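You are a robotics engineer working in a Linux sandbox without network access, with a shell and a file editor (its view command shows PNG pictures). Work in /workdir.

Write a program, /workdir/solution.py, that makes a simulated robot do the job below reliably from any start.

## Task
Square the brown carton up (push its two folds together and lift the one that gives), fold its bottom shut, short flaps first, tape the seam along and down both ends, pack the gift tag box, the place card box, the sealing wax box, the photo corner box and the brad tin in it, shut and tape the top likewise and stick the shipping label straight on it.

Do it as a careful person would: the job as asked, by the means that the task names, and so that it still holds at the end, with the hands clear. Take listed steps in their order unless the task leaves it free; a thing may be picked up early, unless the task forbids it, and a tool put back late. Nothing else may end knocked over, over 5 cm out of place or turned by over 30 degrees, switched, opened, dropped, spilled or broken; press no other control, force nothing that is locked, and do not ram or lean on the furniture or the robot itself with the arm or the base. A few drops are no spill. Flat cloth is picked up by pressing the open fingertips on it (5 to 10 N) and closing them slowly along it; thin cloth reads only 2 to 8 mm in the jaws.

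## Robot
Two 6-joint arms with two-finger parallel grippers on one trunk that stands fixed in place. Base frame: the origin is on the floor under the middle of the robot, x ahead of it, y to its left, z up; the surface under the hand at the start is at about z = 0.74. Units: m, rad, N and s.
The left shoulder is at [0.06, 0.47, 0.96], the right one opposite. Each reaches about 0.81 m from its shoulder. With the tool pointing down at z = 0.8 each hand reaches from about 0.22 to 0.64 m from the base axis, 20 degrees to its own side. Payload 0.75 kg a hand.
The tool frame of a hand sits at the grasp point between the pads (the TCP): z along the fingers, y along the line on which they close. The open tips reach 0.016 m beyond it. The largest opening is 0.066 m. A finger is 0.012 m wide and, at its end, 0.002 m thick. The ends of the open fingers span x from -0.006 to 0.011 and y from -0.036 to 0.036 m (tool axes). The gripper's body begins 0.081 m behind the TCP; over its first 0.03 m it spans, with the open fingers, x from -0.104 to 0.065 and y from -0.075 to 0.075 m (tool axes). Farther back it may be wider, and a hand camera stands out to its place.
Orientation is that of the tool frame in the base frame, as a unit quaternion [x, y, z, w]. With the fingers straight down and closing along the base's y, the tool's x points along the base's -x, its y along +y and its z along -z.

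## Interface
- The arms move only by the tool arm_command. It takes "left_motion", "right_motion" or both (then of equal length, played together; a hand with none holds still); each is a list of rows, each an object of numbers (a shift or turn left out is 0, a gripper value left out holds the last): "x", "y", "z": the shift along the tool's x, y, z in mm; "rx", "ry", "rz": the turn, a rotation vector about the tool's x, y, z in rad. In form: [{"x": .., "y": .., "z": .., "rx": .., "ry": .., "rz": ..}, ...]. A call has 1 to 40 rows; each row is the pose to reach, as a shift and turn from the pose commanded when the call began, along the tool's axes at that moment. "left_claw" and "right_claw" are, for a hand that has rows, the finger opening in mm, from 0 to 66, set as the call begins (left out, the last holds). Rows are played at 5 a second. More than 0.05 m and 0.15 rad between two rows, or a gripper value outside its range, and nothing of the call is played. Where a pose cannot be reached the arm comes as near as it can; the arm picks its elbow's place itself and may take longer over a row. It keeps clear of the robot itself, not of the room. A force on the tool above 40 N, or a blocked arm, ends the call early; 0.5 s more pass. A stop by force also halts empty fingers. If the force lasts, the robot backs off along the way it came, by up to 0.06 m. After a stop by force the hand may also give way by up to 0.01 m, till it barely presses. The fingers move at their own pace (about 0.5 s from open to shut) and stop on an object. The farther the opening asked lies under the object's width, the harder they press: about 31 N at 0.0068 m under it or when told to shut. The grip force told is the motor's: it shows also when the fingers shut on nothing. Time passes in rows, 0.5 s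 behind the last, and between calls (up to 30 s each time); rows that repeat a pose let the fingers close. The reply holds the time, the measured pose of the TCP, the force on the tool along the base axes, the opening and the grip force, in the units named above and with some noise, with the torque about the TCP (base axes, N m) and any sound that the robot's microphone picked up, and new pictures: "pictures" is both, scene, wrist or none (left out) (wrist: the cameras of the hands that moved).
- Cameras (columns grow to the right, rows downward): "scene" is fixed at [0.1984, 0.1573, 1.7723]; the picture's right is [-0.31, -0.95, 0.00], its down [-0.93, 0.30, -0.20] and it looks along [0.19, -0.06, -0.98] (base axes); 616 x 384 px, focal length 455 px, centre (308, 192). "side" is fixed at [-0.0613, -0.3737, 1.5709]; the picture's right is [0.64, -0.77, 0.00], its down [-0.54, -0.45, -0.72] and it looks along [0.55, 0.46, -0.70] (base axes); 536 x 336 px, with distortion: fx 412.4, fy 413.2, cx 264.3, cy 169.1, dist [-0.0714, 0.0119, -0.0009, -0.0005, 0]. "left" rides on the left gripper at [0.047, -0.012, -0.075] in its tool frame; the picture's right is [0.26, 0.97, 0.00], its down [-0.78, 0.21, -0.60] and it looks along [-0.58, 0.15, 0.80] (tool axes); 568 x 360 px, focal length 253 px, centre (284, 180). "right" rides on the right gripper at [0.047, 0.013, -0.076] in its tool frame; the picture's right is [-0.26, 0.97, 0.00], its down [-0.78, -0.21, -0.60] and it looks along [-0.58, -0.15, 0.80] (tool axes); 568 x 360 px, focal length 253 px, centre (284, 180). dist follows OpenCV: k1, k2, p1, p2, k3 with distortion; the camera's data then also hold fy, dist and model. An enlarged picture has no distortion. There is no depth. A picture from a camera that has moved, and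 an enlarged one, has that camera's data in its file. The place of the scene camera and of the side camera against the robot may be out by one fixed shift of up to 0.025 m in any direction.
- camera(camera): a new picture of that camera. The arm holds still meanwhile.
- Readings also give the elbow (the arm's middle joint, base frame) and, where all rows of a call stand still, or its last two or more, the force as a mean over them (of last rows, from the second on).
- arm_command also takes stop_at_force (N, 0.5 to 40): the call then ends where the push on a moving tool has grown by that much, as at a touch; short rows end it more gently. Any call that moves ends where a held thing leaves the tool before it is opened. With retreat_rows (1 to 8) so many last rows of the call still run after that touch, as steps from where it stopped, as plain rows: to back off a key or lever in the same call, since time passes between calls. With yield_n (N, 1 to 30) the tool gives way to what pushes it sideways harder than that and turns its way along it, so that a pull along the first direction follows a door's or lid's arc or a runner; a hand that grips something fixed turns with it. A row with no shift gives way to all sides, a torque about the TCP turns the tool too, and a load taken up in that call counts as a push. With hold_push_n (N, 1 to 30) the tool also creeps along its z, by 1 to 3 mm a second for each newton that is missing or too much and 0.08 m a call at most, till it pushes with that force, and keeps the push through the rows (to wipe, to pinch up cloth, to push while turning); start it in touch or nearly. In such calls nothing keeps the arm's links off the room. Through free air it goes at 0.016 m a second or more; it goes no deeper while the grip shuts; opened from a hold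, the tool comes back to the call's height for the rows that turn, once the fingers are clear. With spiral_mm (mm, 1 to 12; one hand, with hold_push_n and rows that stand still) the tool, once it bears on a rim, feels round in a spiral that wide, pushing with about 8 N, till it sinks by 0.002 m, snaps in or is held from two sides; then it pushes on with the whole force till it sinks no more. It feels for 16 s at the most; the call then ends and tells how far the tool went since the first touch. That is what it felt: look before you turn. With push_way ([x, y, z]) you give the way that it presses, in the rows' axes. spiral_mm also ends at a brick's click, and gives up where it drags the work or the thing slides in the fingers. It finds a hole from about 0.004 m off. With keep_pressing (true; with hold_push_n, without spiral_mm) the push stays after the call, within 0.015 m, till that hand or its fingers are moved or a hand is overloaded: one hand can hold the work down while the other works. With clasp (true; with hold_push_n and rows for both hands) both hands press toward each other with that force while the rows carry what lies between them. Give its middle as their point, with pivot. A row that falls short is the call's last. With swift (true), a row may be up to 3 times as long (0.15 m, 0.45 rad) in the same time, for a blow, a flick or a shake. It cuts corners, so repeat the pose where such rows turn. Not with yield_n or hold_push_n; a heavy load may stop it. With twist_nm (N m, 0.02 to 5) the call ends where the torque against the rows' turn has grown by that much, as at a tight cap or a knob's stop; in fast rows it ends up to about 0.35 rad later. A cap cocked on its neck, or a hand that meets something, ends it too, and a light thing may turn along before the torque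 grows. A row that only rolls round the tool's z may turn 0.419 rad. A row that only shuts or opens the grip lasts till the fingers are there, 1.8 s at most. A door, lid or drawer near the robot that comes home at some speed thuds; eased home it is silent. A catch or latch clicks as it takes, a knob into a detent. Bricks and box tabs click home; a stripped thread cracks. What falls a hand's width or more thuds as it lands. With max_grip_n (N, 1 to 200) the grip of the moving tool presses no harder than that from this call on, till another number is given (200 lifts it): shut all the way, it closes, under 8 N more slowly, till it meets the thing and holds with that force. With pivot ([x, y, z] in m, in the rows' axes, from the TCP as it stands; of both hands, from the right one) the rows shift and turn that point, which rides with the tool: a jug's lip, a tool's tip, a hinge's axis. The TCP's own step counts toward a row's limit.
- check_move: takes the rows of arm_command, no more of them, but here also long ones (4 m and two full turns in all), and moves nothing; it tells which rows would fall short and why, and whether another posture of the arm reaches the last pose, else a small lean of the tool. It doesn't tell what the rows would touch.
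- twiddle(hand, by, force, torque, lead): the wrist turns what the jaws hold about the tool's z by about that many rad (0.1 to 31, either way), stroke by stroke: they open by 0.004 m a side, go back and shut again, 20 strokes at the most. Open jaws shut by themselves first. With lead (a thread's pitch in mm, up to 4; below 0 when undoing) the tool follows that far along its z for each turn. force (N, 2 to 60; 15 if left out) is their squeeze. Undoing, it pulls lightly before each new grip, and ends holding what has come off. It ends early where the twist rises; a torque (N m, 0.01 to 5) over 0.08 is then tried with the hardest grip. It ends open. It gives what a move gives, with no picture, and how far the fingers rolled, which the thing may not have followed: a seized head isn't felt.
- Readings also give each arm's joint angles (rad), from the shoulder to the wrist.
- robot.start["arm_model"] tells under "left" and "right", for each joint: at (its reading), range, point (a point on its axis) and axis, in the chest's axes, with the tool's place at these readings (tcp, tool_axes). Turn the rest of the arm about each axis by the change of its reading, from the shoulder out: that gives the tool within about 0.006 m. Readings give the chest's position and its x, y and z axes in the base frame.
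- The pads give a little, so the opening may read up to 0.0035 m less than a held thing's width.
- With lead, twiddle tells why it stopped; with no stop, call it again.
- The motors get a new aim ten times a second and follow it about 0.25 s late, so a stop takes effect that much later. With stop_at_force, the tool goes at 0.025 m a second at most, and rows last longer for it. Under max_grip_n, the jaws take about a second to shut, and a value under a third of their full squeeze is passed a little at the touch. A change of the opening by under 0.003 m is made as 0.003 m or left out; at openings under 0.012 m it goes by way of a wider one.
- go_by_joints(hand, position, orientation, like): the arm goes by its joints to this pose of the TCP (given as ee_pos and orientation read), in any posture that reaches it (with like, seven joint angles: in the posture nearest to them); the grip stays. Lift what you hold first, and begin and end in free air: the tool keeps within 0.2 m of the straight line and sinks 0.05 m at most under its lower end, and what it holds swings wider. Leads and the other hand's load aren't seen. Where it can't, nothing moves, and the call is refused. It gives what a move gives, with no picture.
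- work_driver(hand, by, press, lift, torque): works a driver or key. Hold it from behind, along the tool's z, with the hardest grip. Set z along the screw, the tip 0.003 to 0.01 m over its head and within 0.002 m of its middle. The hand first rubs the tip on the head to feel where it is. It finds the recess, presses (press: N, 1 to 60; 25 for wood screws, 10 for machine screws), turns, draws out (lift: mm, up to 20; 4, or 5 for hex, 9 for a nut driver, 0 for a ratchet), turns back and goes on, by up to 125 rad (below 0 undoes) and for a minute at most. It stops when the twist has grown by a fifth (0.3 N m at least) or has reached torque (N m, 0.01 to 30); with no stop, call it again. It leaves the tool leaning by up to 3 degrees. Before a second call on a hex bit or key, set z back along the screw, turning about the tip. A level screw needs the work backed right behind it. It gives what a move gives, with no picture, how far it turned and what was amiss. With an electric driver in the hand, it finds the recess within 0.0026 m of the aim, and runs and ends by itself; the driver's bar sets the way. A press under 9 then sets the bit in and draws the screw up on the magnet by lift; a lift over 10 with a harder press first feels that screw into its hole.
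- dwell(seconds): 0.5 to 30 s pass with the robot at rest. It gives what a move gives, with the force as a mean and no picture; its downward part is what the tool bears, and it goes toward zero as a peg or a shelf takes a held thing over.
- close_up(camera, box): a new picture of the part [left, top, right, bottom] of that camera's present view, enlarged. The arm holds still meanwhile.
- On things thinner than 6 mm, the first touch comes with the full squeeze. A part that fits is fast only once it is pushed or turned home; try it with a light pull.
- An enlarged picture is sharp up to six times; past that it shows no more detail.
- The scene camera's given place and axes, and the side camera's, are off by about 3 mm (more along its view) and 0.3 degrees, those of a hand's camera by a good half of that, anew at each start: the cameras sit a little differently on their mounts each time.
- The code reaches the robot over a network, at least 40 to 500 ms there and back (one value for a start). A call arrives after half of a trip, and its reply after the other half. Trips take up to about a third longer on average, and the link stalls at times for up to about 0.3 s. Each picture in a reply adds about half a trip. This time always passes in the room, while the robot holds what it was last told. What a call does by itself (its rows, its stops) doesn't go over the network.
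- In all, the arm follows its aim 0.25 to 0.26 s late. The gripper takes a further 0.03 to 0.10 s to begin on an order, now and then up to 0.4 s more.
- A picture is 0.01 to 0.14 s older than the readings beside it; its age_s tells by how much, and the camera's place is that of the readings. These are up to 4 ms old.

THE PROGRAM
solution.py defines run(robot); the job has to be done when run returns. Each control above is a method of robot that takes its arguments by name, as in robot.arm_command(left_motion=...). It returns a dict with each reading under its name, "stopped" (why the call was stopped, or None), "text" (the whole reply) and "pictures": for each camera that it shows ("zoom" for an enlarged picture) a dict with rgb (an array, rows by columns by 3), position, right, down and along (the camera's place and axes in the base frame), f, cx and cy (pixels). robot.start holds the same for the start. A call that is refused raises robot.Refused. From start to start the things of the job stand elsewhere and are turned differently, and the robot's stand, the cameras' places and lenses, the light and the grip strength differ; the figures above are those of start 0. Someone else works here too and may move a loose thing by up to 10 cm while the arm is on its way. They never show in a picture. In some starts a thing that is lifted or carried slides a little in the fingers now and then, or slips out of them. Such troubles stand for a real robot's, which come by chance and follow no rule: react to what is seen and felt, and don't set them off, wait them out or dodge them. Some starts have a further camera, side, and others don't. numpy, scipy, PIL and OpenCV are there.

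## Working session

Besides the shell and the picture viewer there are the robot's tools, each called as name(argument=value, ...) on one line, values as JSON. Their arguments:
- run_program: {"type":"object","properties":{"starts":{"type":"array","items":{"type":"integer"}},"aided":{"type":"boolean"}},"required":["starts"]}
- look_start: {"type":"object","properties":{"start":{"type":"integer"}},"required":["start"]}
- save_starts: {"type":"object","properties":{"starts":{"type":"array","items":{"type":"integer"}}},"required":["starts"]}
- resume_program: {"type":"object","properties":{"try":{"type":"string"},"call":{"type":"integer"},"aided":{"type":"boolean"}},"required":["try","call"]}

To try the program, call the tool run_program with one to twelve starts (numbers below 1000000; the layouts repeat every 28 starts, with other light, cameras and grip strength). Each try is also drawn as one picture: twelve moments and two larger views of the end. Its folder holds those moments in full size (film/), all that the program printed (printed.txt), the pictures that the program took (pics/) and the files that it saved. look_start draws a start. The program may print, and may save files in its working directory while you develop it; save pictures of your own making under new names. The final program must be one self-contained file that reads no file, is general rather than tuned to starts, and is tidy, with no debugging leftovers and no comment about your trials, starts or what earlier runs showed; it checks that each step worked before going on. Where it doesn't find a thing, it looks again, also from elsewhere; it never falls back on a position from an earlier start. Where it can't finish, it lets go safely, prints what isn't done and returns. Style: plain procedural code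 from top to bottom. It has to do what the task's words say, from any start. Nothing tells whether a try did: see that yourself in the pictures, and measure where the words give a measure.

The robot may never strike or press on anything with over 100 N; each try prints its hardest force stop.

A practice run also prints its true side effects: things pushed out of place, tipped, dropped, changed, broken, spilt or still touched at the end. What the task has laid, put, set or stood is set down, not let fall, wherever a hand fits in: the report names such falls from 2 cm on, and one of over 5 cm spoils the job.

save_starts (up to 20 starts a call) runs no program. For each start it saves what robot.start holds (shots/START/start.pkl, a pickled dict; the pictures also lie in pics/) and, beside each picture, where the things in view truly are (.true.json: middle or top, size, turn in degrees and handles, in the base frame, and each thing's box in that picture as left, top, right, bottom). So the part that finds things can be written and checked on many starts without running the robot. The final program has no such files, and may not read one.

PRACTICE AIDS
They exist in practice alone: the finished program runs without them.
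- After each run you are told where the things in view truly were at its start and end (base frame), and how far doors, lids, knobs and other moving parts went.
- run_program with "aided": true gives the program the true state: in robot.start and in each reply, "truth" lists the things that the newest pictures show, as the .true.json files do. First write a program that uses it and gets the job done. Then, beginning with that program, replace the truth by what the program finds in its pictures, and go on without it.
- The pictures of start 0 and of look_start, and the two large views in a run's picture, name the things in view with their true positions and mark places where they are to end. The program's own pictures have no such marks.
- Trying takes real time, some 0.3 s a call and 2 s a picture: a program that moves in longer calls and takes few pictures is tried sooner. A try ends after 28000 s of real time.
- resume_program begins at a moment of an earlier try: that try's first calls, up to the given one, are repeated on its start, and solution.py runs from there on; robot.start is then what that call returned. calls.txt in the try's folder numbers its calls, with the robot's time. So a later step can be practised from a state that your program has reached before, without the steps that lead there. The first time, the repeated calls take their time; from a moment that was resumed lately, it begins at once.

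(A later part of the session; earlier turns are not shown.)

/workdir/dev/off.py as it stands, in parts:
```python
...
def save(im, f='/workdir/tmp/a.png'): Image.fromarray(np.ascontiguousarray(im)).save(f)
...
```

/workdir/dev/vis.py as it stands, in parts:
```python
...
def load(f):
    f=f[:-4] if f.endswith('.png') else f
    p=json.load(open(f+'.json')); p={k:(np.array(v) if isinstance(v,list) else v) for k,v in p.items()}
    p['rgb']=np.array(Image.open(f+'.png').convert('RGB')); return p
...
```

```bash
cd /workdir; sed -n 1,235p src/p8_packing.py
```

```text
# ------------------------------------------------------------------ packing

# The things are stacked in the middle, where the short flaps don't reach when they are creased. For each: its place along
# and across the carton, the height of its underside when let go, how far from its middle it is held, and the hand's best tilt.
STACK = {'gift tag box': (-0.023, 0.012, 0.759, 0.025, 22), 'sealing wax box': (0.031, 0.009, 0.761, 0.028, 22),
         'place card box': (-0.003, 0.005, 0.783, 0.027, 12), 'photo corner box': (-0.002, -0.022, 0.811, 0.02, 4),
         'brad tin': (-0.002, 0.035, 0.811, 0, 12)}
OVER_UNDERSIDE, OVER_FLAPS = 0.008, 0.945


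def opening_for(name):
    return min(0.066, ITEMS[name][1] + 0.016)


def grasping_ways(name, off, tilts, lifted):
    """Ways for the left hand to come down on a thing, so far beyond its middle, and to lift it to this height."""
    spot = SPOT[name]
    turns = (0, -25, 25, -50, 50, -75, 75) if name == 'brad tin' else [wrap(spot[2], 180) + half for half in (0, -180, 180)]
    return [[tip(np.r_[spot[:2], z + OVER_UNDERSIDE] + off * heading(turn), tool(turn, tilt))
             for z in (TRAY_FLOOR + 0.08, TRAY_FLOOR, lifted)] for tilt in tilts for turn in turns if abs(turn) < 150]


def picking_way(name):
    off, best = STACK[name][3:]
    tilts = sorted(range(max(best - 10, 0), 31, 2), key=lambda tilt: abs(tilt - best - 0.5))
    return choose('left', grasping_ways(name, off, tilts, OVER_FLAPS), opening_for(name), (name, 'tray', 'table'), 0.04)


def packing_way(spot, name, picking, more=0):
    """The left hand, tilted as in picking a thing up if the carton has room for that, lowers it in, shifts it and sets it down."""
    along, across, z, off, best = STACK[name]
    tilt = np.clip(np.arccos(np.clip(-picking[0][2, 2], -1, 1)) / DEG, best, 22) + more
    return [tip(at(spot, shift, across + off, level + OVER_UNDERSIDE), tool(spot[2] - 90, tilt))
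            for shift, level in ((0, OVER_FLAPS), (0, z + 0.03), (along, z + 0.022), (along, z))]


def make_room(names):
    """See that the carton stands where the left hand reaches into it, but is not in its way at the things."""
    pickings = {name: picking_way(name) for name in names}
    hands = np.vstack([apply(way[1], hand_points('left', 0.066)) for way in pickings.values()])

    def margins(spot):
        return ([ease('left', packing_way(spot, name, way)[::3])[0] for name, way in pickings.items()]
                + [4 * floor_room(spot), 2 * (spot[0] - STATE['mat'][0] + 0.18), 0.25 - 0.005 * abs(spot[2] - 90),
                   5 * distance(hands, spot, LENGTH / 2, BREADTH / 2, 0.915) - 0.02, spare('left', drag_way([spot]), 0.04, ('carton',))])

    now = min(margins(SPOT['carton'][:3]))
    if now < 0.03:
        starts = [(x, SPOT['tray'][1] - y, turn) for x in (0.36, 0.4) for y in (0.23, 0.26, 0.29, 0.32, 0.36) for turn in (75, 90, 105)]
        goal = best_plan(margins, starts, [0.02, 0.02, 6])
        if min(margins(goal)) < 0.035 and len(names) > 1:
            make_room(names[:-1])
        elif min(margins(goal)) > now + 0.015:
            drag_to(goal)


def holds(name):
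    return abs(width('left') - ITEMS[name][1] + 0.001) < 0.005


def pick_up(name, way):
    """Tells whether the left hand has lifted the thing."""
    over, down, up = STATE['picking'] = way[:3]
    approach('left', way, opening_for(name))
    if not still_in_view(name, 'left'):
        return False
    go(0.015, left=down)
    settle('left')
    if not blocked('left'):
        jaws(left=0)
    if holds(name):
        go(0.02, left=up)
    if not holds(name):
        jaws(left=opening_for(name))
        go(left=up)
        return False
    del BLOCKS[name]
    ARM['left']['held'] = apply(inverse(down) @ placed(SPOT[name]), shape_of(name)[0][0][1])
    return True


def put_thing_down():
    name = STATE['to pack'][0]
    over, down, up = STATE['picking']
    approach('left', [up, down])
    go(0.015, left=down)
    ARM['left']['held'] = np.zeros((0, 3))
    jaws(left=opening_for(name))
    go(left=up)
    remember(name, SPOT[name])


def bring_back(name):
    """Fetch a thing that has got too far off to be packed from there, and set it down where it first lay."""
    spot, first = SPOT[name], STATE['first spots'][name]
    goal = np.r_[first[:2], spot[2] + wrap(first[2] - spot[2], 180)]
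    back = placed(goal, 0.004) @ inverse(placed(spot))
    ways = [way + [back @ way[2], back @ way[1]] for way in grasping_ways(name, 0, (35, 45, 55), 0.8)]
    way = max(ways, key=lambda way: min(ease('left', way)[0], 8 * room('left', way[:3], opening_for(name), (name, 'tray', 'table')), 0.04))
    if pick_up(name, way):
        go(left=way[3])
        STATE['picking'], SPOT[name] = [back @ T for T in way[:3]], goal
        put_thing_down()


def search_thing(name):
    """Find a thing to pack that may have fallen, however it has come to rest."""
    def best(pictures, guess, reach):
        fits = {}
        for REST[name] in ITEM_RESTS:
            fits[REST[name]] = fit_thing(name, pictures, guess, reach, 180)
        REST[name] = max(fits, key=lambda rest: fits[rest][2])
        return fits[REST[name]][:2]

    first = STATE['first spots'][name]
    for step in None, (0, 0), (0, -0.1), (0.1, 0), (-0.1, 0), tuple(see_carton()[:2] - first[:2]):
        spot = best([look_down(first[:2] + step) if step else look_at(around(first, 0.25), 0)], first, 0.3)[0]
        BLOCKS[name] = [part_of(spot, 0, 0, 0.05, 0.05, 0.85)]
        near = look_down(spot)
        park()
        spot, match = best([look_at(around(spot, 0.1), 0), near], spot, 0.05)
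        if match > 0.22:
            return remember(name, spot)
    raise Failed(f'the {name} is not to be seen')


def topple(name):
    """Push over a thing that stands on its side or end, to where there is room for it."""
    (spot, a, b, top), skip = BLOCKS[name][0], (name, 'tray', 'table')
    middle = np.r_[spot[:2], top - 0.009]

    def worth(way):
        fallen = corners((-a, 0, a), way * (b + np.linspace(0, top - TRAY_FLOOR, 5)), (TRAY_FLOOR,))
        free = min(clearance(apply(placed(spot), fallen), skip), clearance(middle[None] - way * (b + 0.02) * heading(spot[2] + 90), skip))
        return min(free, 0.005) + 0.002 * way * np.sign((STATE['first spots'][name] - spot)[:2] @ heading(spot[2] + 90)[:2]) + 0.001 * way

    toward = max((1, -1), key=worth) * heading(spot[2] + 90)
    nudge('left', middle - (b + 0.015) * toward, 0.05 * toward, name)


def carry_over(way):
    """Bring a thing over the carton, so high that it clears the flaps even if it hangs from the fingers."""
    start = ease('left', way)[1]
    if start is None:
        raise Failed('the left hand cannot reach into the carton')
    for q in ARM['left']['q'], start:
        travel('left', q - [0, 0.16, 0, 0, 0, 0])
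    return start


def pack_one(name):
    """Put one thing into the carton. Tells whether it got there."""
    if not pick_up(name, picking_way(name)):
        return False
    spot = see_carton()
    ways = [packing_way(spot, name, STATE['picking'], more) for more in (0, 4, 8)]
    over, *down = way = max(ways, key=lambda way: min(ease('left', way)[0], 0.02))
    start = carry_over(way)
    if not holds(name):
        ARM['left']['held'] = np.zeros((0, 3))
        return False
    if not still_there(0.016):
        raise Failed('the carton has been moved')
    hop('left', start)
    go(0.015, left=down[:-1])
    settle('left')
    if not blocked('left'):
        go(0.01, left=down[-1])
    if holds(name) and actual('left')[2, 3] - down[-1][2, 3] > 0.018:
        raise Failed(f'the {name} does not go down into the carton')
    ARM['left']['held'] = np.zeros((0, 3))
    jaws(left=min(0.066, ITEMS[name][1] + 0.008))
    go(0.015, left=[shifted(down[-1], 0.045 * Z), over])
    return True


def pack():
    left = STATE.setdefault('to pack', list(STACK))
    STATE.setdefault('first spots', dict(SPOT))
    for _ in range(len(left) + 8):
        park()
        name, before = left[0], STATE.get('tried')
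        STATE['tried'] = name
        if name == before:
            search_thing(name)
        else:
            look_for(name, swing=88)
        if distance(np.r_[SPOT[name][:2], TABLE][None], *BLOCKS['carton'][0]) < -0.015:
            del BLOCKS[left.pop(0)]
        elif 'label' not in REST[name]:
            topple(name)
        elif ease('left', picking_way(name))[0] < -0.03:
            bring_back(name)
        else:
            make_room(left)
            if pack_one(name):
                left.pop(0)
        if not left:
            park()
            return see_carton()
    raise Failed(f'the {left[0]} could not be packed')


# ------------------------------------------------------------------ the label

def pinching(spot, z, turn, tilt, roll=0, back=0.0):
    """The right hand's fingertips above and below the near right corner of a label at this spot and height."""
    corner = apply(placed(spot, z), [-0.048 - 0.002 * (turn > 80), -0.022, 0])
    return tip(corner - back * heading(spot[2] + turn), tool(spot[2] + turn, tilt, roll - 90))


def label_place(spot):
    return np.r_[at(spot, 0, -0.015, 0)[:2], spot[2] - 180]


def laying_way(place, turn, flip):
    """The label comes down with its hanging end held up, and is levelled as it lands. Then the open fingers are drawn off it."""
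    return [pinching(place, on_top(place, 0, 0, up)[2], turn, 65, flip + roll, back) for up, roll, back in
            ((0.12, 0, 0), (0.08, -25, 0), (0.045, -20, 0), (0.025, -10, 0), (0.008, 0, 0), (0.012, 0, 0.05), (0.1, 0, 0.06))]


def dab(spot, along, across):
    """The left hand's fingertips on the label."""
    return tip(on_top(spot, along, across - 0.015, 0.002), tool(-80, 40))


def peeling_ways(spot):
    """Ways to pinch the label and draw it off its feeder, by the fingers' angle to its length, the hand's roll and its tilt."""
    drawn = np.r_[spot[:2] + 0.02 * heading(spot[2])[:2], spot[2]]
    stations = (spot, 0.1, 0.035), (spot, 0, 0.032), (spot, 0, 0), (spot, 0.02, 0), (drawn, 0.06, 0), (drawn, 0.2, 0)
    turns = [turn for turn in (65, 75) if room('right', laying_way(label_place(SPOT['carton']), turn, 0), 0.012, ('carton',)) > 0.012]
    return {(turn, flip, tilt): [pinching(place, LABEL_HEIGHT + up, turn, tilt, flip, back) for place, up, back in stations]
            for flip in (0, 180) for turn in turns + [85] for tilt in (70, 65, 60)}
```

```bash
cd /workdir; cat tmp/v3.py; grep -n -i "stop\|thud\|left the" runs/183_start199/calls.txt | head -20 | cut -c1-200; head -3 runs/183_start199/calls.txt; ls runs/183_start199/pics | grep png | tail -150 | tr '\n' ' ' | cut -c1-2400
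```

```text
import sys, glob, os, cv2, numpy as np
from PIL import Image
run, lo, hi, cols, w = sys.argv[1], int(sys.argv[2]), int(sys.argv[3]), int(sys.argv[4]), int(sys.argv[5]); step = int(sys.argv[6]) if len(sys.argv) > 6 else 1
fs = sorted(glob.glob(f'/workdir/runs/{run}/pics/*.png'), key=lambda f: int(os.path.basename(f).split('_')[0]))
fs = [f for f in fs if lo <= int(os.path.basename(f).split('_')[0]) <= hi][::step]
h = int(w * 0.625); ims = []
for f in fs:
    im = cv2.resize(np.array(Image.open(f).convert('RGB')), (w, h), interpolation=cv2.INTER_AREA); cv2.putText(im, os.path.basename(f)[:-4], (3, 14), 0, 0.45, (255, 255, 0), 1); ims.append(im)
while len(ims) % cols: ims.append(np.zeros((h, w, 3), np.uint8))
Image.fromarray(np.vstack([np.hstack(ims[i:i + cols]) for i in range(0, len(ims), cols)])).save('/workdir/tmp/a.png'); print(len(fs))
1 1.9 s go_by_joints
2 3.9 s go_by_joints
3 5.9 s go_by_joints
621_zoom.png 624_left.png 626_zoom.png 629_left.png 632_left.png 636_zoom.png 639_left.png 642_left.png 644_zoom.png 647_left.png 650_left.png 652_zoom.png 655_left.png 658_left.png 660_zoom.png 663_left.png 667_left.png 669_zoom.png 671_zoom.png 672_zoom.png 675_left.png 677_zoom.png 680_left.png 681_zoom.png 683_zoom.png 684_zoom.png 687_left.png 689_zoom.png 692_left.png 693_zoom.png 695_zoom.png 696_zoom.png 699_left.png 701_zoom.png 705_left.png 711_zoom.png 712_zoom.png 715_left.png 717_zoom.png 720_left.png 728_zoom.png 729_zoom.png 732_left.png 734_zoom.png 737_left.png 738_zoom.png 741_zoom.png 742_zoom.png 745_left.png 747_zoom.png 750_left.png 751_zoom.png 753_zoom.png 754_zoom.png 757_left.png 759_zoom.png 762_left.png 771_zoom.png 772_zoom.png 775_left.png 777_zoom.png 781_left.png 789_zoom.png 790_zoom.png 793_left.png 795_zoom.png 798_left.png 799_zoom.png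 803_zoom.png 804_zoom.png 807_left.png 809_zoom.png 812_left.png 813_zoom.png 815_zoom.png 816_zoom.png 819_left.png 821_zoom.png 825_left.png 834_zoom.png 835_zoom.png 838_left.png 840_zoom.png 843_left.png 844_zoom.png 846_zoom.png 847_zoom.png 850_left.png 852_zoom.png 855_left.png 856_zoom.png 858_zoom.png 859_zoom.png 862_left.png 864_zoom.png 867_left.png 868_zoom.png 871_zoom.png 872_zoom.png 875_left.png 877_zoom.png 880_left.png 881_zoom.png 883_zoom.png 884_zoom.png 887_left.png 889_zoom.png 892_left.png 893_zoom.png 895_zoom.png 896_zoom.png 899_left.png 901_zoom.png 904_left.png 905_zoom.png 907_zoom.png 908_zoom.png 911_left.png 913_zoom.png 916_left.png 920_left.png 923_zoom.png 926_left.png 929_left.png 931_zoom.png 934_left.png 937_left.png 939_zoom.png 942_left.png 945_left.png 947_zoom.png 950_left.png 953_left.png 955_zoom.png 957_zoom.png 958_zoom.png 961_left.png 963_zoom.png 966_left.png 970_left.png 973_zoom.png 976_left.png 979_left.png 981_zoom.png 984_left.png 987_left.png 989_zoom.png 992_left.png 995_left.png 997_zoom.png 
```

```bash
cd /workdir; ls runs/183_start199/pics | grep png | sort -n | awk -F_ '$1>=490 && $1<=625' | tr '\n' ' '; python3 tmp/v3.py 183_start199 540 645 6 256
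```

```text
493_zoom.png 496_zoom.png 505_zoom.png 506_zoom.png 510_zoom.png 521_zoom.png 524_left.png 531_zoom.png 534_zoom.png 542_zoom.png 543_zoom.png 546_left.png 551_zoom.png 554_zoom.png 561_zoom.png 562_zoom.png 565_left.png 572_zoom.png 575_zoom.png 582_zoom.png 583_zoom.png 586_left.png 590_zoom.png 595_zoom.png 596_zoom.png 600_left.png 602_zoom.png 605_left.png 606_zoom.png 608_zoom.png 609_zoom.png 612_left.png 614_zoom.png 617_left.png 618_zoom.png 620_zoom.png 621_zoom.png 624_left.png 36
```

View /workdir/tmp/a.png

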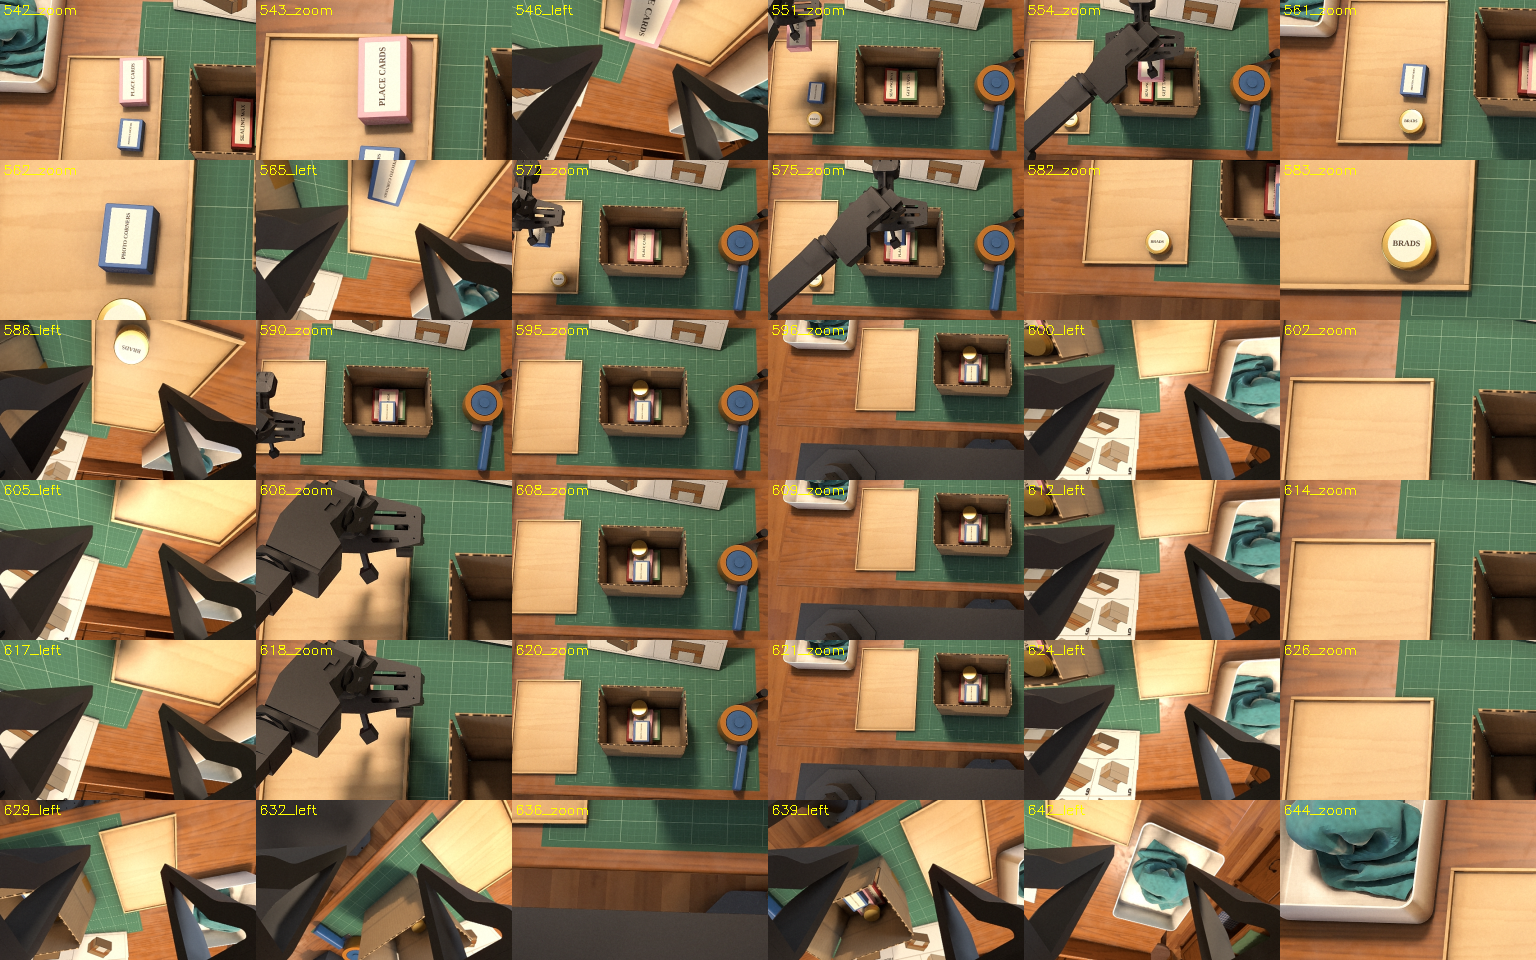

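```bash
cd /workdir; sed -n 580,600p runs/183_start199/calls.txt; ls runs/183_start199; grep -n "^59[0-5]\|^58[6-9]" runs/183_start199/moves.txt | cut -c1-420 | head -20; head -c 600 runs/183_start199/moves.txt; grep -n "^def fit_thing" -A28 src/p4_seeing.py;  grep -n "^def find" -A14 src/p4_seeing.py
```

```text
580 916.7 s go_by_joints
581 917.9 s arm_command
582 918.1 s camera
583 921.3 s go_by_joints
584 922.5 s arm_command
585 922.7 s camera
586 924.8 s go_by_joints
587 924.9 s close_up
588 928.8 s go_by_joints
589 930.1 s arm_command
590 930.2 s camera
591 933.0 s go_by_joints
592 934.3 s arm_command
593 934.4 s camera
594 937.2 s go_by_joints
595 937.4 s close_up
596 941.5 s go_by_joints
597 942.8 s arm_command
598 942.9 s camera
599 945.6 s go_by_joints
600 946.9 s arm_command
calls.txt
film
film.png
pics
printed.txt
solution.py
160:def fit_thing(name, pictures, guess, reach, swing):
161-    """Where a thing is in these pictures, within reach and swing of the guess, and how well it matches: as a mean and in sum."""
162-    parts, paints = shape_of(name)
163-    clues = [[clue(picture, names) * (unhidden(picture) if name in ITEMS else 1) for names in paints] for picture in pictures]
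164-    if REST.get(name, 'label up') != 'label up':
165-        clues = [[field * was_free_of(picture, paints[0])] for picture, (field,) in zip(pictures, clues)]
166-
167-    def model(picture, spot):
168-        bodies = [(number, apply(placed(spot), points)) for number, points in parts]
169-        hidden = name in ITEMS and (bodies[1][1].mean(0) - bodies[0][1].mean(0)) @ (picture['pose'][:3, 3] - bodies[1][1].mean(0)) < -1e-6
170-        return bodies[:1] if hidden else bodies
171-
172-    def match(spot):
173-        return np.mean([agreement(picture, model(picture, spot), fields) for picture, fields in zip(pictures, clues)], 0)
174-
175-    if reach:
176-        guess = scan(pictures[0], lambda x: model(pictures[0], x), clues[0], np.array(guess, float), reach, np.arange(-swing, swing + 1, 8))
177-    spot = climb(lambda x: match(x)[0], guess, [0.004, 0.004, 4])
178-    return spot, *match(spot)[::-1]
179-
180-
181-def find(name, picture, guess, reach=0.0, swing=0):
182-    return fit_thing(name, [picture], guess, reach, swing)[:2]
183-
184-
185-def around(spot, reach, top=0.8):
186-    return corners(spot[0] + np.array([-reach, reach]), spot[1] + np.array([-reach, reach]), (TABLE, top))
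187-
188-
181:def find(name, picture, guess, reach=0.0, swing=0):
182-    return fit_thing(name, [picture], guess, reach, swing)[:2]
183-
184-
185-def around(spot, reach, top=0.8):
186-    return corners(spot[0] + np.array([-reach, reach]), spot[1] + np.array([-reach, reach]), (TABLE, top))
187-
188-
189-def part_of(spot, x, y, a, b, top, turn=0):
190-    """A box to keep clear of, given in the frame of a thing."""
191-    return (*apply(placed(spot), [x, y, 0])[:2], spot[2] + turn), a, b, top
192-
193-
194-def bounding(spot, points):
195-    """The box round these points that is lined up with a spot."""
--
264:def find_leaflet():
265-    """Keep clear of the leaflet that stands on the far side of the mat: all that is white there."""
266-    mat = STATE['mat']
267-    picture = CAMERA['scene']['whole']
268-    spots = corners(mat[0] + np.arange(0.05, 0.3, 0.005), mat[1] + np.arange(-0.24, 0.24, 0.005), (TABLE,))
269-    white = spots[sample(picture, ndimage.minimum_filter(share(picture, 'white'), 3), spots) > 0.5]
270-    if len(white) < 50:
271-        return
272-    near, turn = max((np.percentile((white[:, :2] - mat) @ heading(t)[:2], 0.5), t) for t in range(-30, 31, 3))
273-    BLOCKS['leaflet'] = [part_of((*mat, turn), near + 0.1 + 0.3 * rise, 0, 0.1, 0.22, TABLE + rise + 0.09) for rise in (0, 0.09, 0.18)]
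274-
275-
276-def carton_parts(stance, x):
277-    """The carton's panels. x holds its spot, the angle between its walls and how far each flap of the open end is shut."""
278-    if stance == 'flat':grep: runs/183_start199/moves.txt: No such file or directory
head: cannot open 'runs/183_start199/moves.txt' for reading: No such file or directory
```

```bash
cd /workdir; sed -n 560,580p runs/183_start199/calls.txt | tr '\n' ';'; echo; cat runs/183_start199/pics/590_zoom.json | head -c 500; echo; ls runs/183_start199/film; python3 tmp/v3.py 183_start199 586 595 3 520; sed -n 1,63p src/p9_run.py
```

```text
560 887.1 s arm_command;561 887.2 s camera;562 887.5 s close_up;563 889.8 s go_by_joints;564 889.9 s close_up;565 890.3 s close_up;566 894.0 s go_by_joints;567 896.2 s arm_command;568 896.4 s camera;569 898.6 s go_by_joints;570 898.8 s close_up;571 902.7 s go_by_joints;572 904.0 s arm_command;573 904.1 s camera;574 907.0 s go_by_joints;575 908.3 s arm_command;576 908.4 s camera;577 910.4 s go_by_joints;578 912.3 s go_by_joints;579 912.4 s close_up;580 916.7 s go_by_joints;
{"position": [0.1851, 0.0845, 1.7806], "right": [0.032, -0.9995, 0.0], "down": [-0.9767, -0.0312, -0.2122], "along": [0.2121, 0.0068, -0.9772], "f": 845.7, "cx": 329.4, "cy": 238.5, "age_s": 0.077}
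00_0s.png
01_44s.png
02_91s.png
03_165s.png
04_265s.png
05_411s.png
06_597s.png
07_738s.png
08_910s.png
09_1185s.png
10_1462s.png
11_1719s.png
3


# ------------------------------------------------------------------ the job

STEPS = [(calibrate, 'calibrating'), (look_round, 'finding the things'), (square_up, 'squaring the carton up'),
         (stand_on_top, 'standing it on its top'), (fold_shut, 'folding its bottom shut'), (lay_strip, 'taping its bottom from one end'),
         (turn_round, 'turning it round'), (lay_strip, 'taping its bottom from the other end'), (stand_upright, 'standing it upright'),
         (pack, 'packing it'), (fold_shut, 'folding its top shut'), (lay_strip, 'taping its top from one end'),
         (turn_round, 'turning it round'), (lay_strip, 'taping its top from the other end'), (stick_label, 'sticking the label on'),
         (tidy_gun, 'putting the tape gun back')]


def get_clear(hand, by):
    """Raise a hand: straight up where the arm can, else by its shoulder."""
    try:
        rise(hand, by=by)
    except Failed:
        hop(hand, ARM[hand]['q'] - [0, 2 * by, 0, 0, 0, 0])


def let_go():
    """After a mishap: stop pressing, put down what the hands hold, and take them away."""
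    for hand in SIDE:
        push(hand, np.zeros(3))
        halted(hand)
    for hand in 'right', 'left':
        if len(ARM[hand]['held']) and hand == 'left':
            get_clear(hand, max(0.02, OVER_FLAPS + 0.07 - aim(hand)[2, 3]))
            put_thing_down()
        elif len(ARM[hand]['held']):
            get_clear(hand, 0.06)
            if 'pinch' not in STATE:
                put_gun_back()
        elif gap(aim(hand), forward(hand, HOME))[0] > 0.05:
            if width(hand) > ARM[hand]['opening'] + 0.004:
                jaws(**{hand: min(width(hand) + 0.02, 0.066)})
            get_clear(hand, np.clip(1 - aim(hand)[2, 3], 0.02, 0.14))
        park(hand)


def attempt(step):
    """Do a step. Gives the reason if it fails."""
    try:
        step()
    except Exception as why:
        return str(why) or type(why).__name__


def run(robot):
    begin(robot)
    for number, (step, _) in enumerate(STEPS):
        for _ in range(6):
            trouble = attempt(step)
            if not trouble:
                break
            for _ in range(3):
                if not attempt(let_go):
                    break
        else:
            print(f'Stopped, as {trouble}. Not done: ' + ', '.join(name for _, name in STEPS[number:]) + '.')
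            break
    for doubt in STATE['doubts']:
        print(f'Perhaps not done: {doubt}.')
```

View /workdir/tmp/a.png

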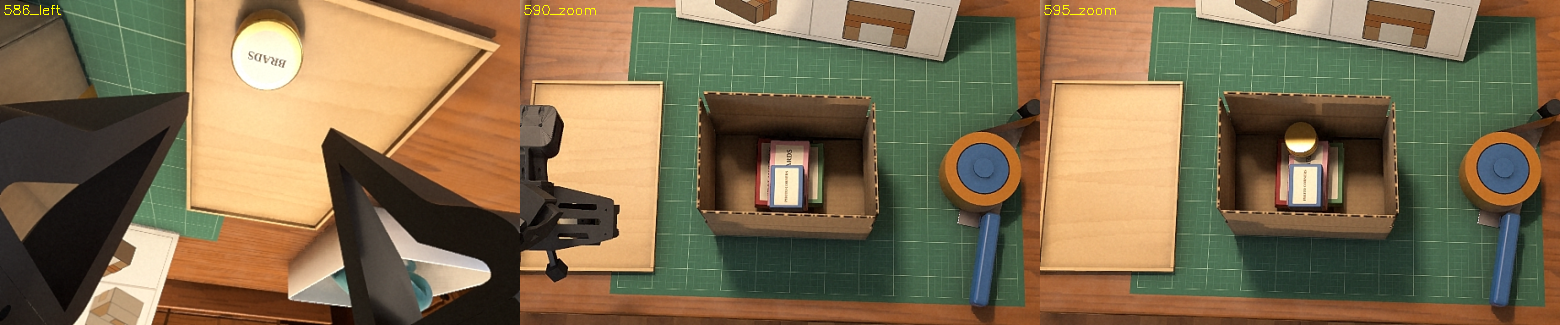

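```bash
cd /workdir; sed -n 520,556p runs/183_start199/calls.txt | tr '\n' ';'; echo; grep -n "^def hop" -A28 src/p2_motion.py; grep -n "^def travel" -A30 src/p2_motion.py; grep -n "^def play" -A34 src/p2_motion.py; grep -n "^def jaws" -A14 src/p2_motion.py
```

```text
520 826.5 s close_up;521 827.9 s go_by_joints;522 830.1 s arm_command;523 831.4 s arm_command;524 833.2 s arm_command;525 835.7 s arm_command;526 838.4 s go_by_joints;527 838.5 s close_up;528 839.0 s close_up;529 841.5 s go_by_joints;530 843.8 s arm_command;531 844.0 s camera;532 845.9 s arm_command;533 847.4 s arm_command;534 850.0 s arm_command;535 850.2 s close_up;536 851.4 s go_by_joints;537 854.0 s go_by_joints;538 854.8 s go_by_joints;539 857.5 s go_by_joints;540 857.7 s close_up;541 858.0 s close_up;542 861.4 s go_by_joints;543 863.4 s arm_command;544 863.6 s camera;545 865.8 s go_by_joints;546 865.9 s close_up;547 869.5 s go_by_joints;548 870.7 s arm_command;549 870.8 s camera;550 871.1 s close_up;551 873.3 s go_by_joints;552 873.5 s close_up;553 873.8 s close_up;554 877.2 s go_by_joints;555 879.8 s arm_command;556 879.9 s camera;
134:def hop(hand, q, last_resort=False):
135-    """Go to these joint angles in one move by the joints."""
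136-    arm = ARM[hand]
137-    kept, before = dict(arm), joints(hand)
138-    arm['bias'] = np.zeros(6)
139-    asked = np.clip(command_for(hand, q), LIMITS[:, 0] + 0.01, LIMITS[:, 1] - 0.01)
140-    T = nominal(hand, asked)
141-    try:
142-        reply = call('go_by_joints', hand=hand, position=T[:3, 3].tolist(), like=np.insert(asked, 2, 0).tolist(),
143-                     orientation=Rotation.from_matrix(T[:3, :3]).as_quat().tolist())
144-    except STATE['robot'].Refused:
145-        arm.update(kept)
146-        if np.abs(q - arm['q']).max() < 0.3:
147-            if last_resort:
148-                raise Failed(f'the {hand} arm found no way') from None
149-            return play({hand: np.linspace(arm['q'], q, 5)[1:]})
150-        hop(hand, (arm['q'] + q) / 2, last_resort)
151-        return hop(hand, q, last_resort)
152-    arm['command'] = T
153-    if reply['stopped']:
154-        halted(hand)
155-        if 'held thing' not in reply['stopped']:
156-            raise Failed(reply['stopped'])
157-        return hop(hand, q, last_resort)
158-    learn_lag(hand, before, asked)
159-
160-
161-def halted(hand):
162-    """After a stop, the aim is where the arm has come to."""
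167:def travel(hand, goal, skip=()):
168-    """Go to these joint angles through free air, raising the arm on the way as far as it needs."""
169-    start = ARM[hand]['q']
170-    ways = []
171-    for lift in (0, 0.15, 0.3, 0.5, 0.7):
172-        up = np.array([0, lift, 0, 0, 0, 0])
173-        stops = [start, start - up, goal - up, goal] if lift else [start, goal]
174-        path = np.vstack([np.linspace(a, b, int(np.abs(b - a).max() / 0.08) + 2) for a, b in zip(stops, stops[1:])])
175-        free = room(hand, [forward(hand, q) for q in path], skip=skip)
176-        ways.append((free - 0.01 * lift, stops))
177-        if free > min(0.04, room(hand, [aim(hand), forward(hand, goal)], skip=skip) - 0.004):
178-            break
179-    stops = max(ways, key=lambda way: way[0])[1]
180-    for a, b in zip(stops, stops[1:]):
181-        for q in np.linspace(a, b, int(np.abs(b - a).max() / 1.8) + 2)[1:]:
182-            hop(hand, q)
183-
184-
185-def play(paths, hold=0, **options):
186-    """Follow joint paths of equal length by rows, with one hand or both."""
187-    paths = {hand: list(path) + [path[-1]] * hold for hand, path in paths.items()}
188-    before = {hand: joints(hand) for hand in paths}
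189-    rows = {hand: [ARM[hand]['command']] for hand in paths}
190-    count = len(next(iter(paths.values())))
191-    for i in range(count):
192-        asked = {hand: command_for(hand, path[i]) for hand, path in paths.items()}
193-        ends = {hand: nominal(hand, q) for hand, q in asked.items()}
194-        n = 1 + int(max(np.max(np.divide(gap(rows[hand][-1], T), (0.048, 0.145))) for hand, T in ends.items()))
195-        for hand, T in ends.items():
196-            rows[hand] += [between(rows[hand][-1], T, (k + 1) / n) for k in range(n)]
197-    for first in range(1, len(next(iter(rows.values()))), 40):
185:def play(paths, hold=0, **options):
186-    """Follow joint paths of equal length by rows, with one hand or both."""
187-    paths = {hand: list(path) + [path[-1]] * hold for hand, path in paths.items()}
188-    before = {hand: joints(hand) for hand in paths}
189-    rows = {hand: [ARM[hand]['command']] for hand in paths}
190-    count = len(next(iter(paths.values())))
191-    for i in range(count):
192-        asked = {hand: command_for(hand, path[i]) for hand, path in paths.items()}
193-        ends = {hand: nominal(hand, q) for hand, q in asked.items()}
194-        n = 1 + int(max(np.max(np.divide(gap(rows[hand][-1], T), (0.048, 0.145))) for hand, T in ends.items()))
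195-        for hand, T in ends.items():
196-            rows[hand] += [between(rows[hand][-1], T, (k + 1) / n) for k in range(n)]
197-    for first in range(1, len(next(iter(rows.values()))), 40):
198-        motions = {}
199-        for hand in paths:
200-            steps = [inverse(ARM[hand]['command']) @ T for T in rows[hand][first:first + 40]]
201-            motions[hand + '_motion'] = [dict(zip(('x', 'y', 'z', 'rx', 'ry', 'rz'),
202-                                                  np.r_[1000 * D[:3, 3], turn_of(D[:3, :3])].tolist())) for D in steps]
203-        reply = call('arm_command', **motions, **options)
204-        for hand in paths:
205-            ARM[hand]['command'] = rows[hand][first:first + 40][-1]
206-        STATE['sounds'] = STATE.get('sounds', '') + ' '.join(s for s in reply['text'].split('\n') if s.startswith('heard'))
207-        if reply['stopped'] or 'short by' in reply['text']:
208-            return carry_on(paths, reply['stopped'], options)
209-    for hand in paths:
210-        learn_lag(hand, before[hand], asked[hand])
211-
212-
213-def carry_on(paths, stopped, options):
214-    """After a call has ended early: give up if a hand met something, else take up the paths again."""
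215-    for hand in paths:
216-        halted(hand)
217-    if stopped and 'held thing' not in stopped:
218-        for hand in paths:
219-            push(hand, np.zeros(3))
364:def jaws(**openings):
365-    """Set the named hands' openings, in m."""
366-    for hand, opening in openings.items():
367-        ARM[hand]['opening'] = opening
368-    play({hand: [ARM[hand]['q']] for hand in openings}, 2, **{hand + '_claw': 1000 * w for hand, w in openings.items()})
369-
370-
371-def park(*hands):
372-    for hand in hands or SIDE:
373-        if np.abs(ARM[hand]['q'] - HOME).max() > 0.01:
374-            travel(hand, HOME)
```

```bash
cd /workdir; grep -n "search_thing\|pack_one" dev/dbg.py | head; for f in $(grep -l "pack" runs/*/log.txt 2>/dev/null); do r=$(echo $f | cut -d/ -f2); n=${r%%_*}; if [ $((10#$n)) -ge 120 ]; then awk -v r=$r '/MARK pack/{p=1} /MARK fold_shut/{p=0} p && /held thing|thud|STOP|stopped/{print r, substr($0,1,150)}' $f | head -3; fi; done | head -50
```

```text
106:_search_thing = search_thing
107:def search_thing(name):
108:    _search_thing(name); t = DEV['truth'].get(name); log('FOUND', name, REST[name], np.round(SPOT[name] * [1000, 1000, 1]).astype(int), *([np.round(np.array(t['centre']) * 1000).astype(int), t['yaw']] if t else []))
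128_start60  926 STOP arm_command stopped in row 7 (left hand): the held thing left the tool; the commanded p l [337 299 875] F[3 0 1] r [ 260 -699 1016] F[0 1 0]
128_start71  680 STOP arm_command stopped in row 8 (left hand): the held thing left the tool; the commanded p l [415 440 903] F[1 1 2] r [ 261 -699 1006] F[-1  1 
151_start102  891 STOP arm_command stopped in row 7 (left hand): the held thing left the tool; the commanded p l [536 369 890] F[2 0 1] r [ 264 -697 1016] F[0 0 0]
151_start105  836 STOP arm_command stopped in row 5 (left hand): the held thing left the tool; the commanded p l [449 475 844] F[2 0 1] r [ 270 -694 1017] F[ 3 -2 
151_start105  956 STOP arm_command stopped in row 5 (left hand): the held thing left the tool; the commanded p l [371 379 835] F[-5  1 -1] r [ 270 -695 1018] F[0 0
151_start92  666 STOP arm_command stopped in row 6 (left hand): the held thing left the tool; the commanded p l [468 491 865] F[ 1  0 -1] r [ 265 -699 1011] F[ 3 
155_start92  668 STOP arm_command stopped in row 6 (left hand): the held thing left the tool; the commanded p l [468 491 859] F[2 0 0] r [ 265 -699 1011] F[ 2 -2 
162_start124  829 STOP arm_command stopped in row 7 (left hand): the held thing left the tool; the commanded p l [547 281 887] F[ 3 -2  1] r [ 261 -697 1015] F[-1 
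162_start139  651 STOP arm_command stopped in row 5 (left hand): the held thing left the tool; the commanded p l [594 328 846] F[2 0 1] r [ 262 -699 1014] F[ 2 -3 
162_start139  685 STOP arm_command stopped in row 3 (left hand): the force on the tool passed its limit at 40  l [442  17 827] F[ 3 -5  4] r [ 261 -698 1014] F[ 0 
162_start139  686 FAILED pack pack Failed stopped in row 3 (left hand): the force on the tool passed its limit at 40 N (th ['pack:2371', 'pack_one:2342', 'go:445',
166_start140 1042 STOP go_by_joints stopped (left hand): the held thing left the tool; the commanded pose is no l [397 422 809] F[0 0 2] r [ 263 -696 1017] F[ 0  0
167_start168  759 STOP arm_command stopped in row 5 (left hand): the held thing left the tool; the commanded p l [555 406 840] F[-6  0 -1] r [ 264 -699 1013] F[1 0
167_start168  913 STOP arm_command stopped in row 6 (left hand): the held thing left the tool; the commanded p l [336 330 859] F[ 1 -2  1] r [ 264 -699 1013] F[1 1
```

```bash
cd /workdir; cat tmp/v4.py; cat runs/183_start*/printed.txt; ls runs/183_start195/pics | grep -c png; sed -n 470,552p src/p7_taping.py
```

```text
import sys, glob, os, cv2, json, numpy as np
from PIL import Image
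rows = []; w, h = 200, 125
for run in sorted(glob.glob(f'/workdir/runs/{sys.argv[1]}_start*')):
    if run[-3:] in sys.argv[2:]: continue
    fs = sorted(glob.glob(run + '/pics/*.png'), key=lambda f: int(os.path.basename(f).split('_')[0])); pick = []
    for k, f in enumerate(fs):
        if f.endswith('right.png') and k > 20:
            j = json.load(open(f[:-3] + 'json')); im = np.array(Image.open(f).convert('RGB')).astype(int)
            n = int(os.path.basename(f).split('_')[0]); m = int(os.path.basename(fs[k - 1]).split('_')[0]); m2 = int(os.path.basename(fs[k - 2]).split('_')[0])
            if j['along'][2] < -0.5 and m - m2 == 1 and j['position'][1] > -0.25 and j['position'][2] > 0.9 and (im[..., 2] > im[..., 0] + 25).mean() < 0.02: pick.append(f)
    ims = [cv2.resize(np.array(Image.open(f).convert('RGB')), (w, h), interpolation=cv2.INTER_AREA) for f in pick[-5:]]
    ims += [np.zeros((h, w, 3), np.uint8)] * (5 - len(ims)) + [cv2.resize(np.array(Image.open(fs[-3]).convert('RGB')), (w, h), interpolation=cv2.INTER_AREA)]
    row = np.hstack(ims); cv2.putText(row, run[-3:], (3, 14), 0, 0.5, (255, 255, 0), 2); rows.append(row)
Image.fromarray(np.vstack(rows)).save('/workdir/tmp/a.png')
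Stopped, as the brad tin could not be packed. Not done: packing it, folding its top shut, taping its top from one end, turning it round, taping its top from the other end, sticking the label on, putting the tape gun back.
206
    check_grip()
    GUN['runs'] += 1
    roll(TO_WALL[2:], 0.008)
    settle('right')
    for force in (3, 4, 5):
        roll(UP_WALL[:1], 0.004, force * a)
    for _ in range(3):
        beyond = (fingertip('right') - apply(aim('right'), FINGERTIP)) @ a
        if beyond < 0.004:
            break
        SPOT['carton'][:2] += min(beyond - 0.002, 0.007) * a[:2]
        roll(UP_WALL[:1], 0.004, 5 * a)
    roll(UP_WALL[1:], 0.005, 4.5 * a)
    roll(TO_TOP[:1], 0.01)
    see_grip()
    roll(TO_TOP[1:], 0.005)
    roll(ALONG_TOP[:1], 0.008, -6 * Z)
    rise('left', by=0.018)
    press('left', holding(spot), 12)
    roll(ALONG_TOP[1:], 0.008, -6 * Z)
    roll(TEAR_OFF, 0.01)
    see_grip()
    travel('right', CARRY[2])
    rise('left', by=0.06)
    park('left')


def contrast(picture, places):
    """How much redder, bluer and lighter the carton is near its middle than beside it: for both sides, at each (along, up)."""
    def tones(acrosses):
        points = np.array([[on_top(SPOT['carton'], along, across, up) for across in acrosses] for along, up in places])
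        return np.median([sample(picture, image, points, np.nan) for image in colours(picture)], axis=2)

    return np.array([tones(side * np.linspace(0.004, 0.016, 4)) - tones(side * np.linspace(0.04, 0.056, 5)) for side in (1, -1)])


def strip_holds():
    """Look at the strip: on the seam with the scene camera, on the end wall with the right hand's.

    Tape is less blue than the card, unless it shines; the gap between open flaps is dark."""
    spot = see_carton()
    seam = contrast(look_at(around(spot, 0.13, 0.91), 0), [(along, 0) for along in np.arange(-0.105, 0.02, 0.01)])
    views = [[tip(on_top(spot, 0.0003 * turn - 0.16, -0.0007 * turn, 0.03), tool(spot[2] - turn, tilt))]
             for turn in (0, 25, 50) for tilt in (25, 10)]
    approach('right', choose('right', views, 0.066), 0.066)
    wall = contrast(take('right'), [(-LENGTH / 2, up) for up in np.arange(-0.032, -0.007, 0.004)])
    park('right')
    on_seam = (np.linalg.norm(seam, axis=1) > 0.045) & (seam[:, 2] > -0.33)
    return on_seam.all(0).mean() > 0.65 and (wall[:, 1] < -0.13).any(0).mean() > 0.8


def line_up():
    """See that the carton stands where it is taped, and nowhere that the right arm is too weak for."""
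    for _ in range(3):
        if apart(see_carton(), PLACE['taping']) > 0.03:
            swing_to(PLACE['taping'])
        if gun_spare(taping_path(SPOT['carton']), ())[2] > 0:
            return
        PLACE['taping'] = PLACE['taping'] - [0.003, 0, 4]
        swing_to(PLACE['taping'])


def lay_strip():
    while not (GUN['runs'] and strip_holds()):
        if GUN['runs'] == 3:
            STATE['doubts'].append('a strip of tape does not seem to hold')
            break
        tidy_gun()
        line_up()
        pick_gun()
        run_tape()
        put_gun_back()
    GUN['runs'] = 0
    for _ in range(3):
        if not attempt(tidy_gun):
            break
        let_go()


def turn_round():
    turn_to(PLACE['taping'] - [0, 0, 180])
    expect_carton(STATE['stance'], SPOT['carton'][:3] + [0, 0, 180])
```

```bash
cd /workdir; cat > tmp/v4.py <<'E'
import sys, glob, os, cv2, json, numpy as np
from PIL import Image
rows = []; w, h = 176, 110
for run in sorted(glob.glob(f'/workdir/runs/{sys.argv[1]}_start*')):
    if run[-3:] in sys.argv[2:]: continue
    fs = sorted(glob.glob(run + '/pics/*.png'), key=lambda f: int(os.path.basename(f).split('_')[0])); pick = []
    num = [int(os.path.basename(f).split('_')[0]) for f in fs]
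    for k, f in enumerate(fs):
        if f.endswith('right.png') and k > 20 and 'zoom' in fs[k-1] and 'zoom' in fs[k-2] and num[k-1] - num[k-2] == 1:
            j = json.load(open(f[:-3] + 'json')); im = np.array(Image.open(f).convert('RGB')).astype(int)
            if j['position'][1] > -0.25 and 0.88 < j['position'][2] < 0.99 and j['along'][2] < -0.2 and (im[..., 2] > im[..., 0] + 25).mean() < 0.02 and num[k]-num[k-1] < 7: pick.append(k)
    ld = lambda f: cv2.resize(np.array(Image.open(f).convert('RGB')), (w, h), interpolation=cv2.INTER_AREA)
    ims = [ld(fs[k]) for k in pick[:6]]
    ims += [np.zeros((h, w, 3), np.uint8)] * (6 - len(ims)) + [ld(fs[pick[1] - 1]) if len(pick) > 1 else np.zeros((h, w, 3), np.uint8), ld(fs[-3])]
    row = np.hstack(ims); cv2.putText(row, run[-3:], (3, 14), 0, 0.5, (255, 255, 0), 2); rows.append(row)
Image.fromarray(np.vstack(rows)).save('/workdir/tmp/a.png')
E
python3 tmp/v4.py 183 199
```

```text
(no output)
```

View /workdir/tmp/a.png

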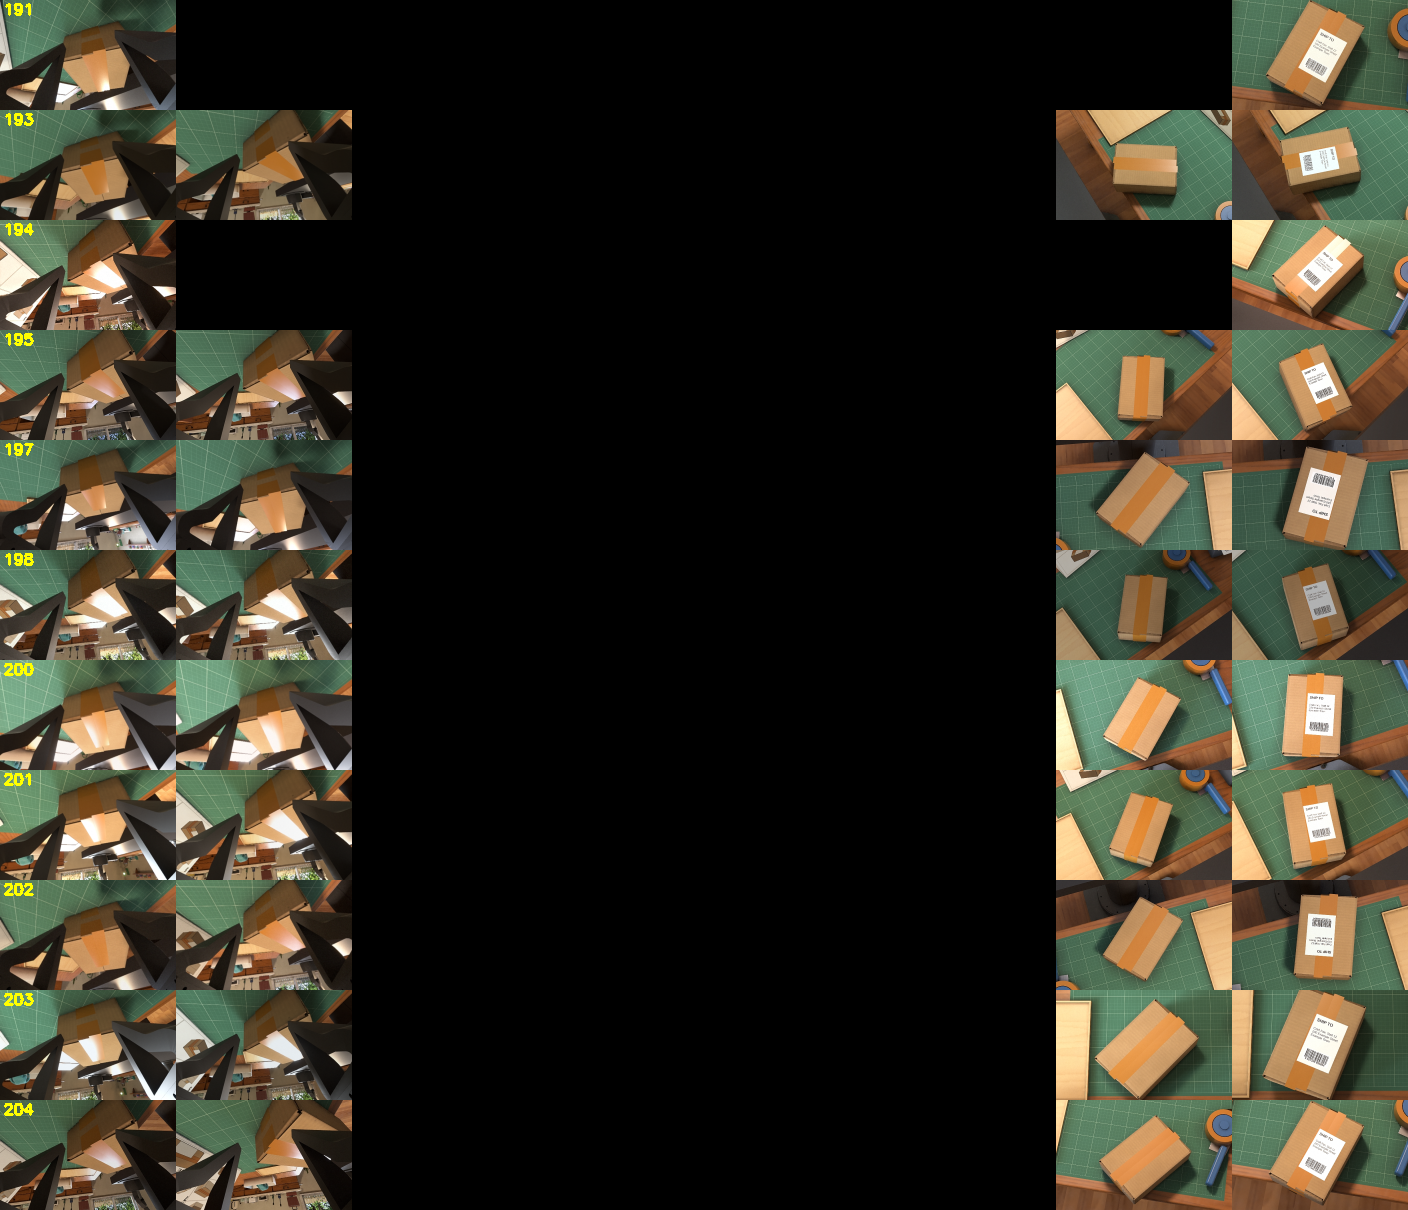

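```bash
cd /workdir; sed -i 's/0.88 < j\[.position.\]\[2\] < 0.99/0.88 < j["position"][2] < 1.08/; s/pick\[:6\]/pick[:5]/; s/(6 - len(ims))/(5 - len(ims))/; s/w, h = 176, 110/w, h = 184, 115/' tmp/v4.py; python3 tmp/v4.py 183 199; for r in 191 195 197 202; do echo $r: $(python3 - <<E
import re
L=[l.split() for l in open('/workdir/runs/183_start$r/calls.txt')]
print(len(L), L[-1][1])
E
); done
```

```text
191: 973 1535.9
195: 861 1635.2
197: 953 1623.9
202: 993 1540.4
```

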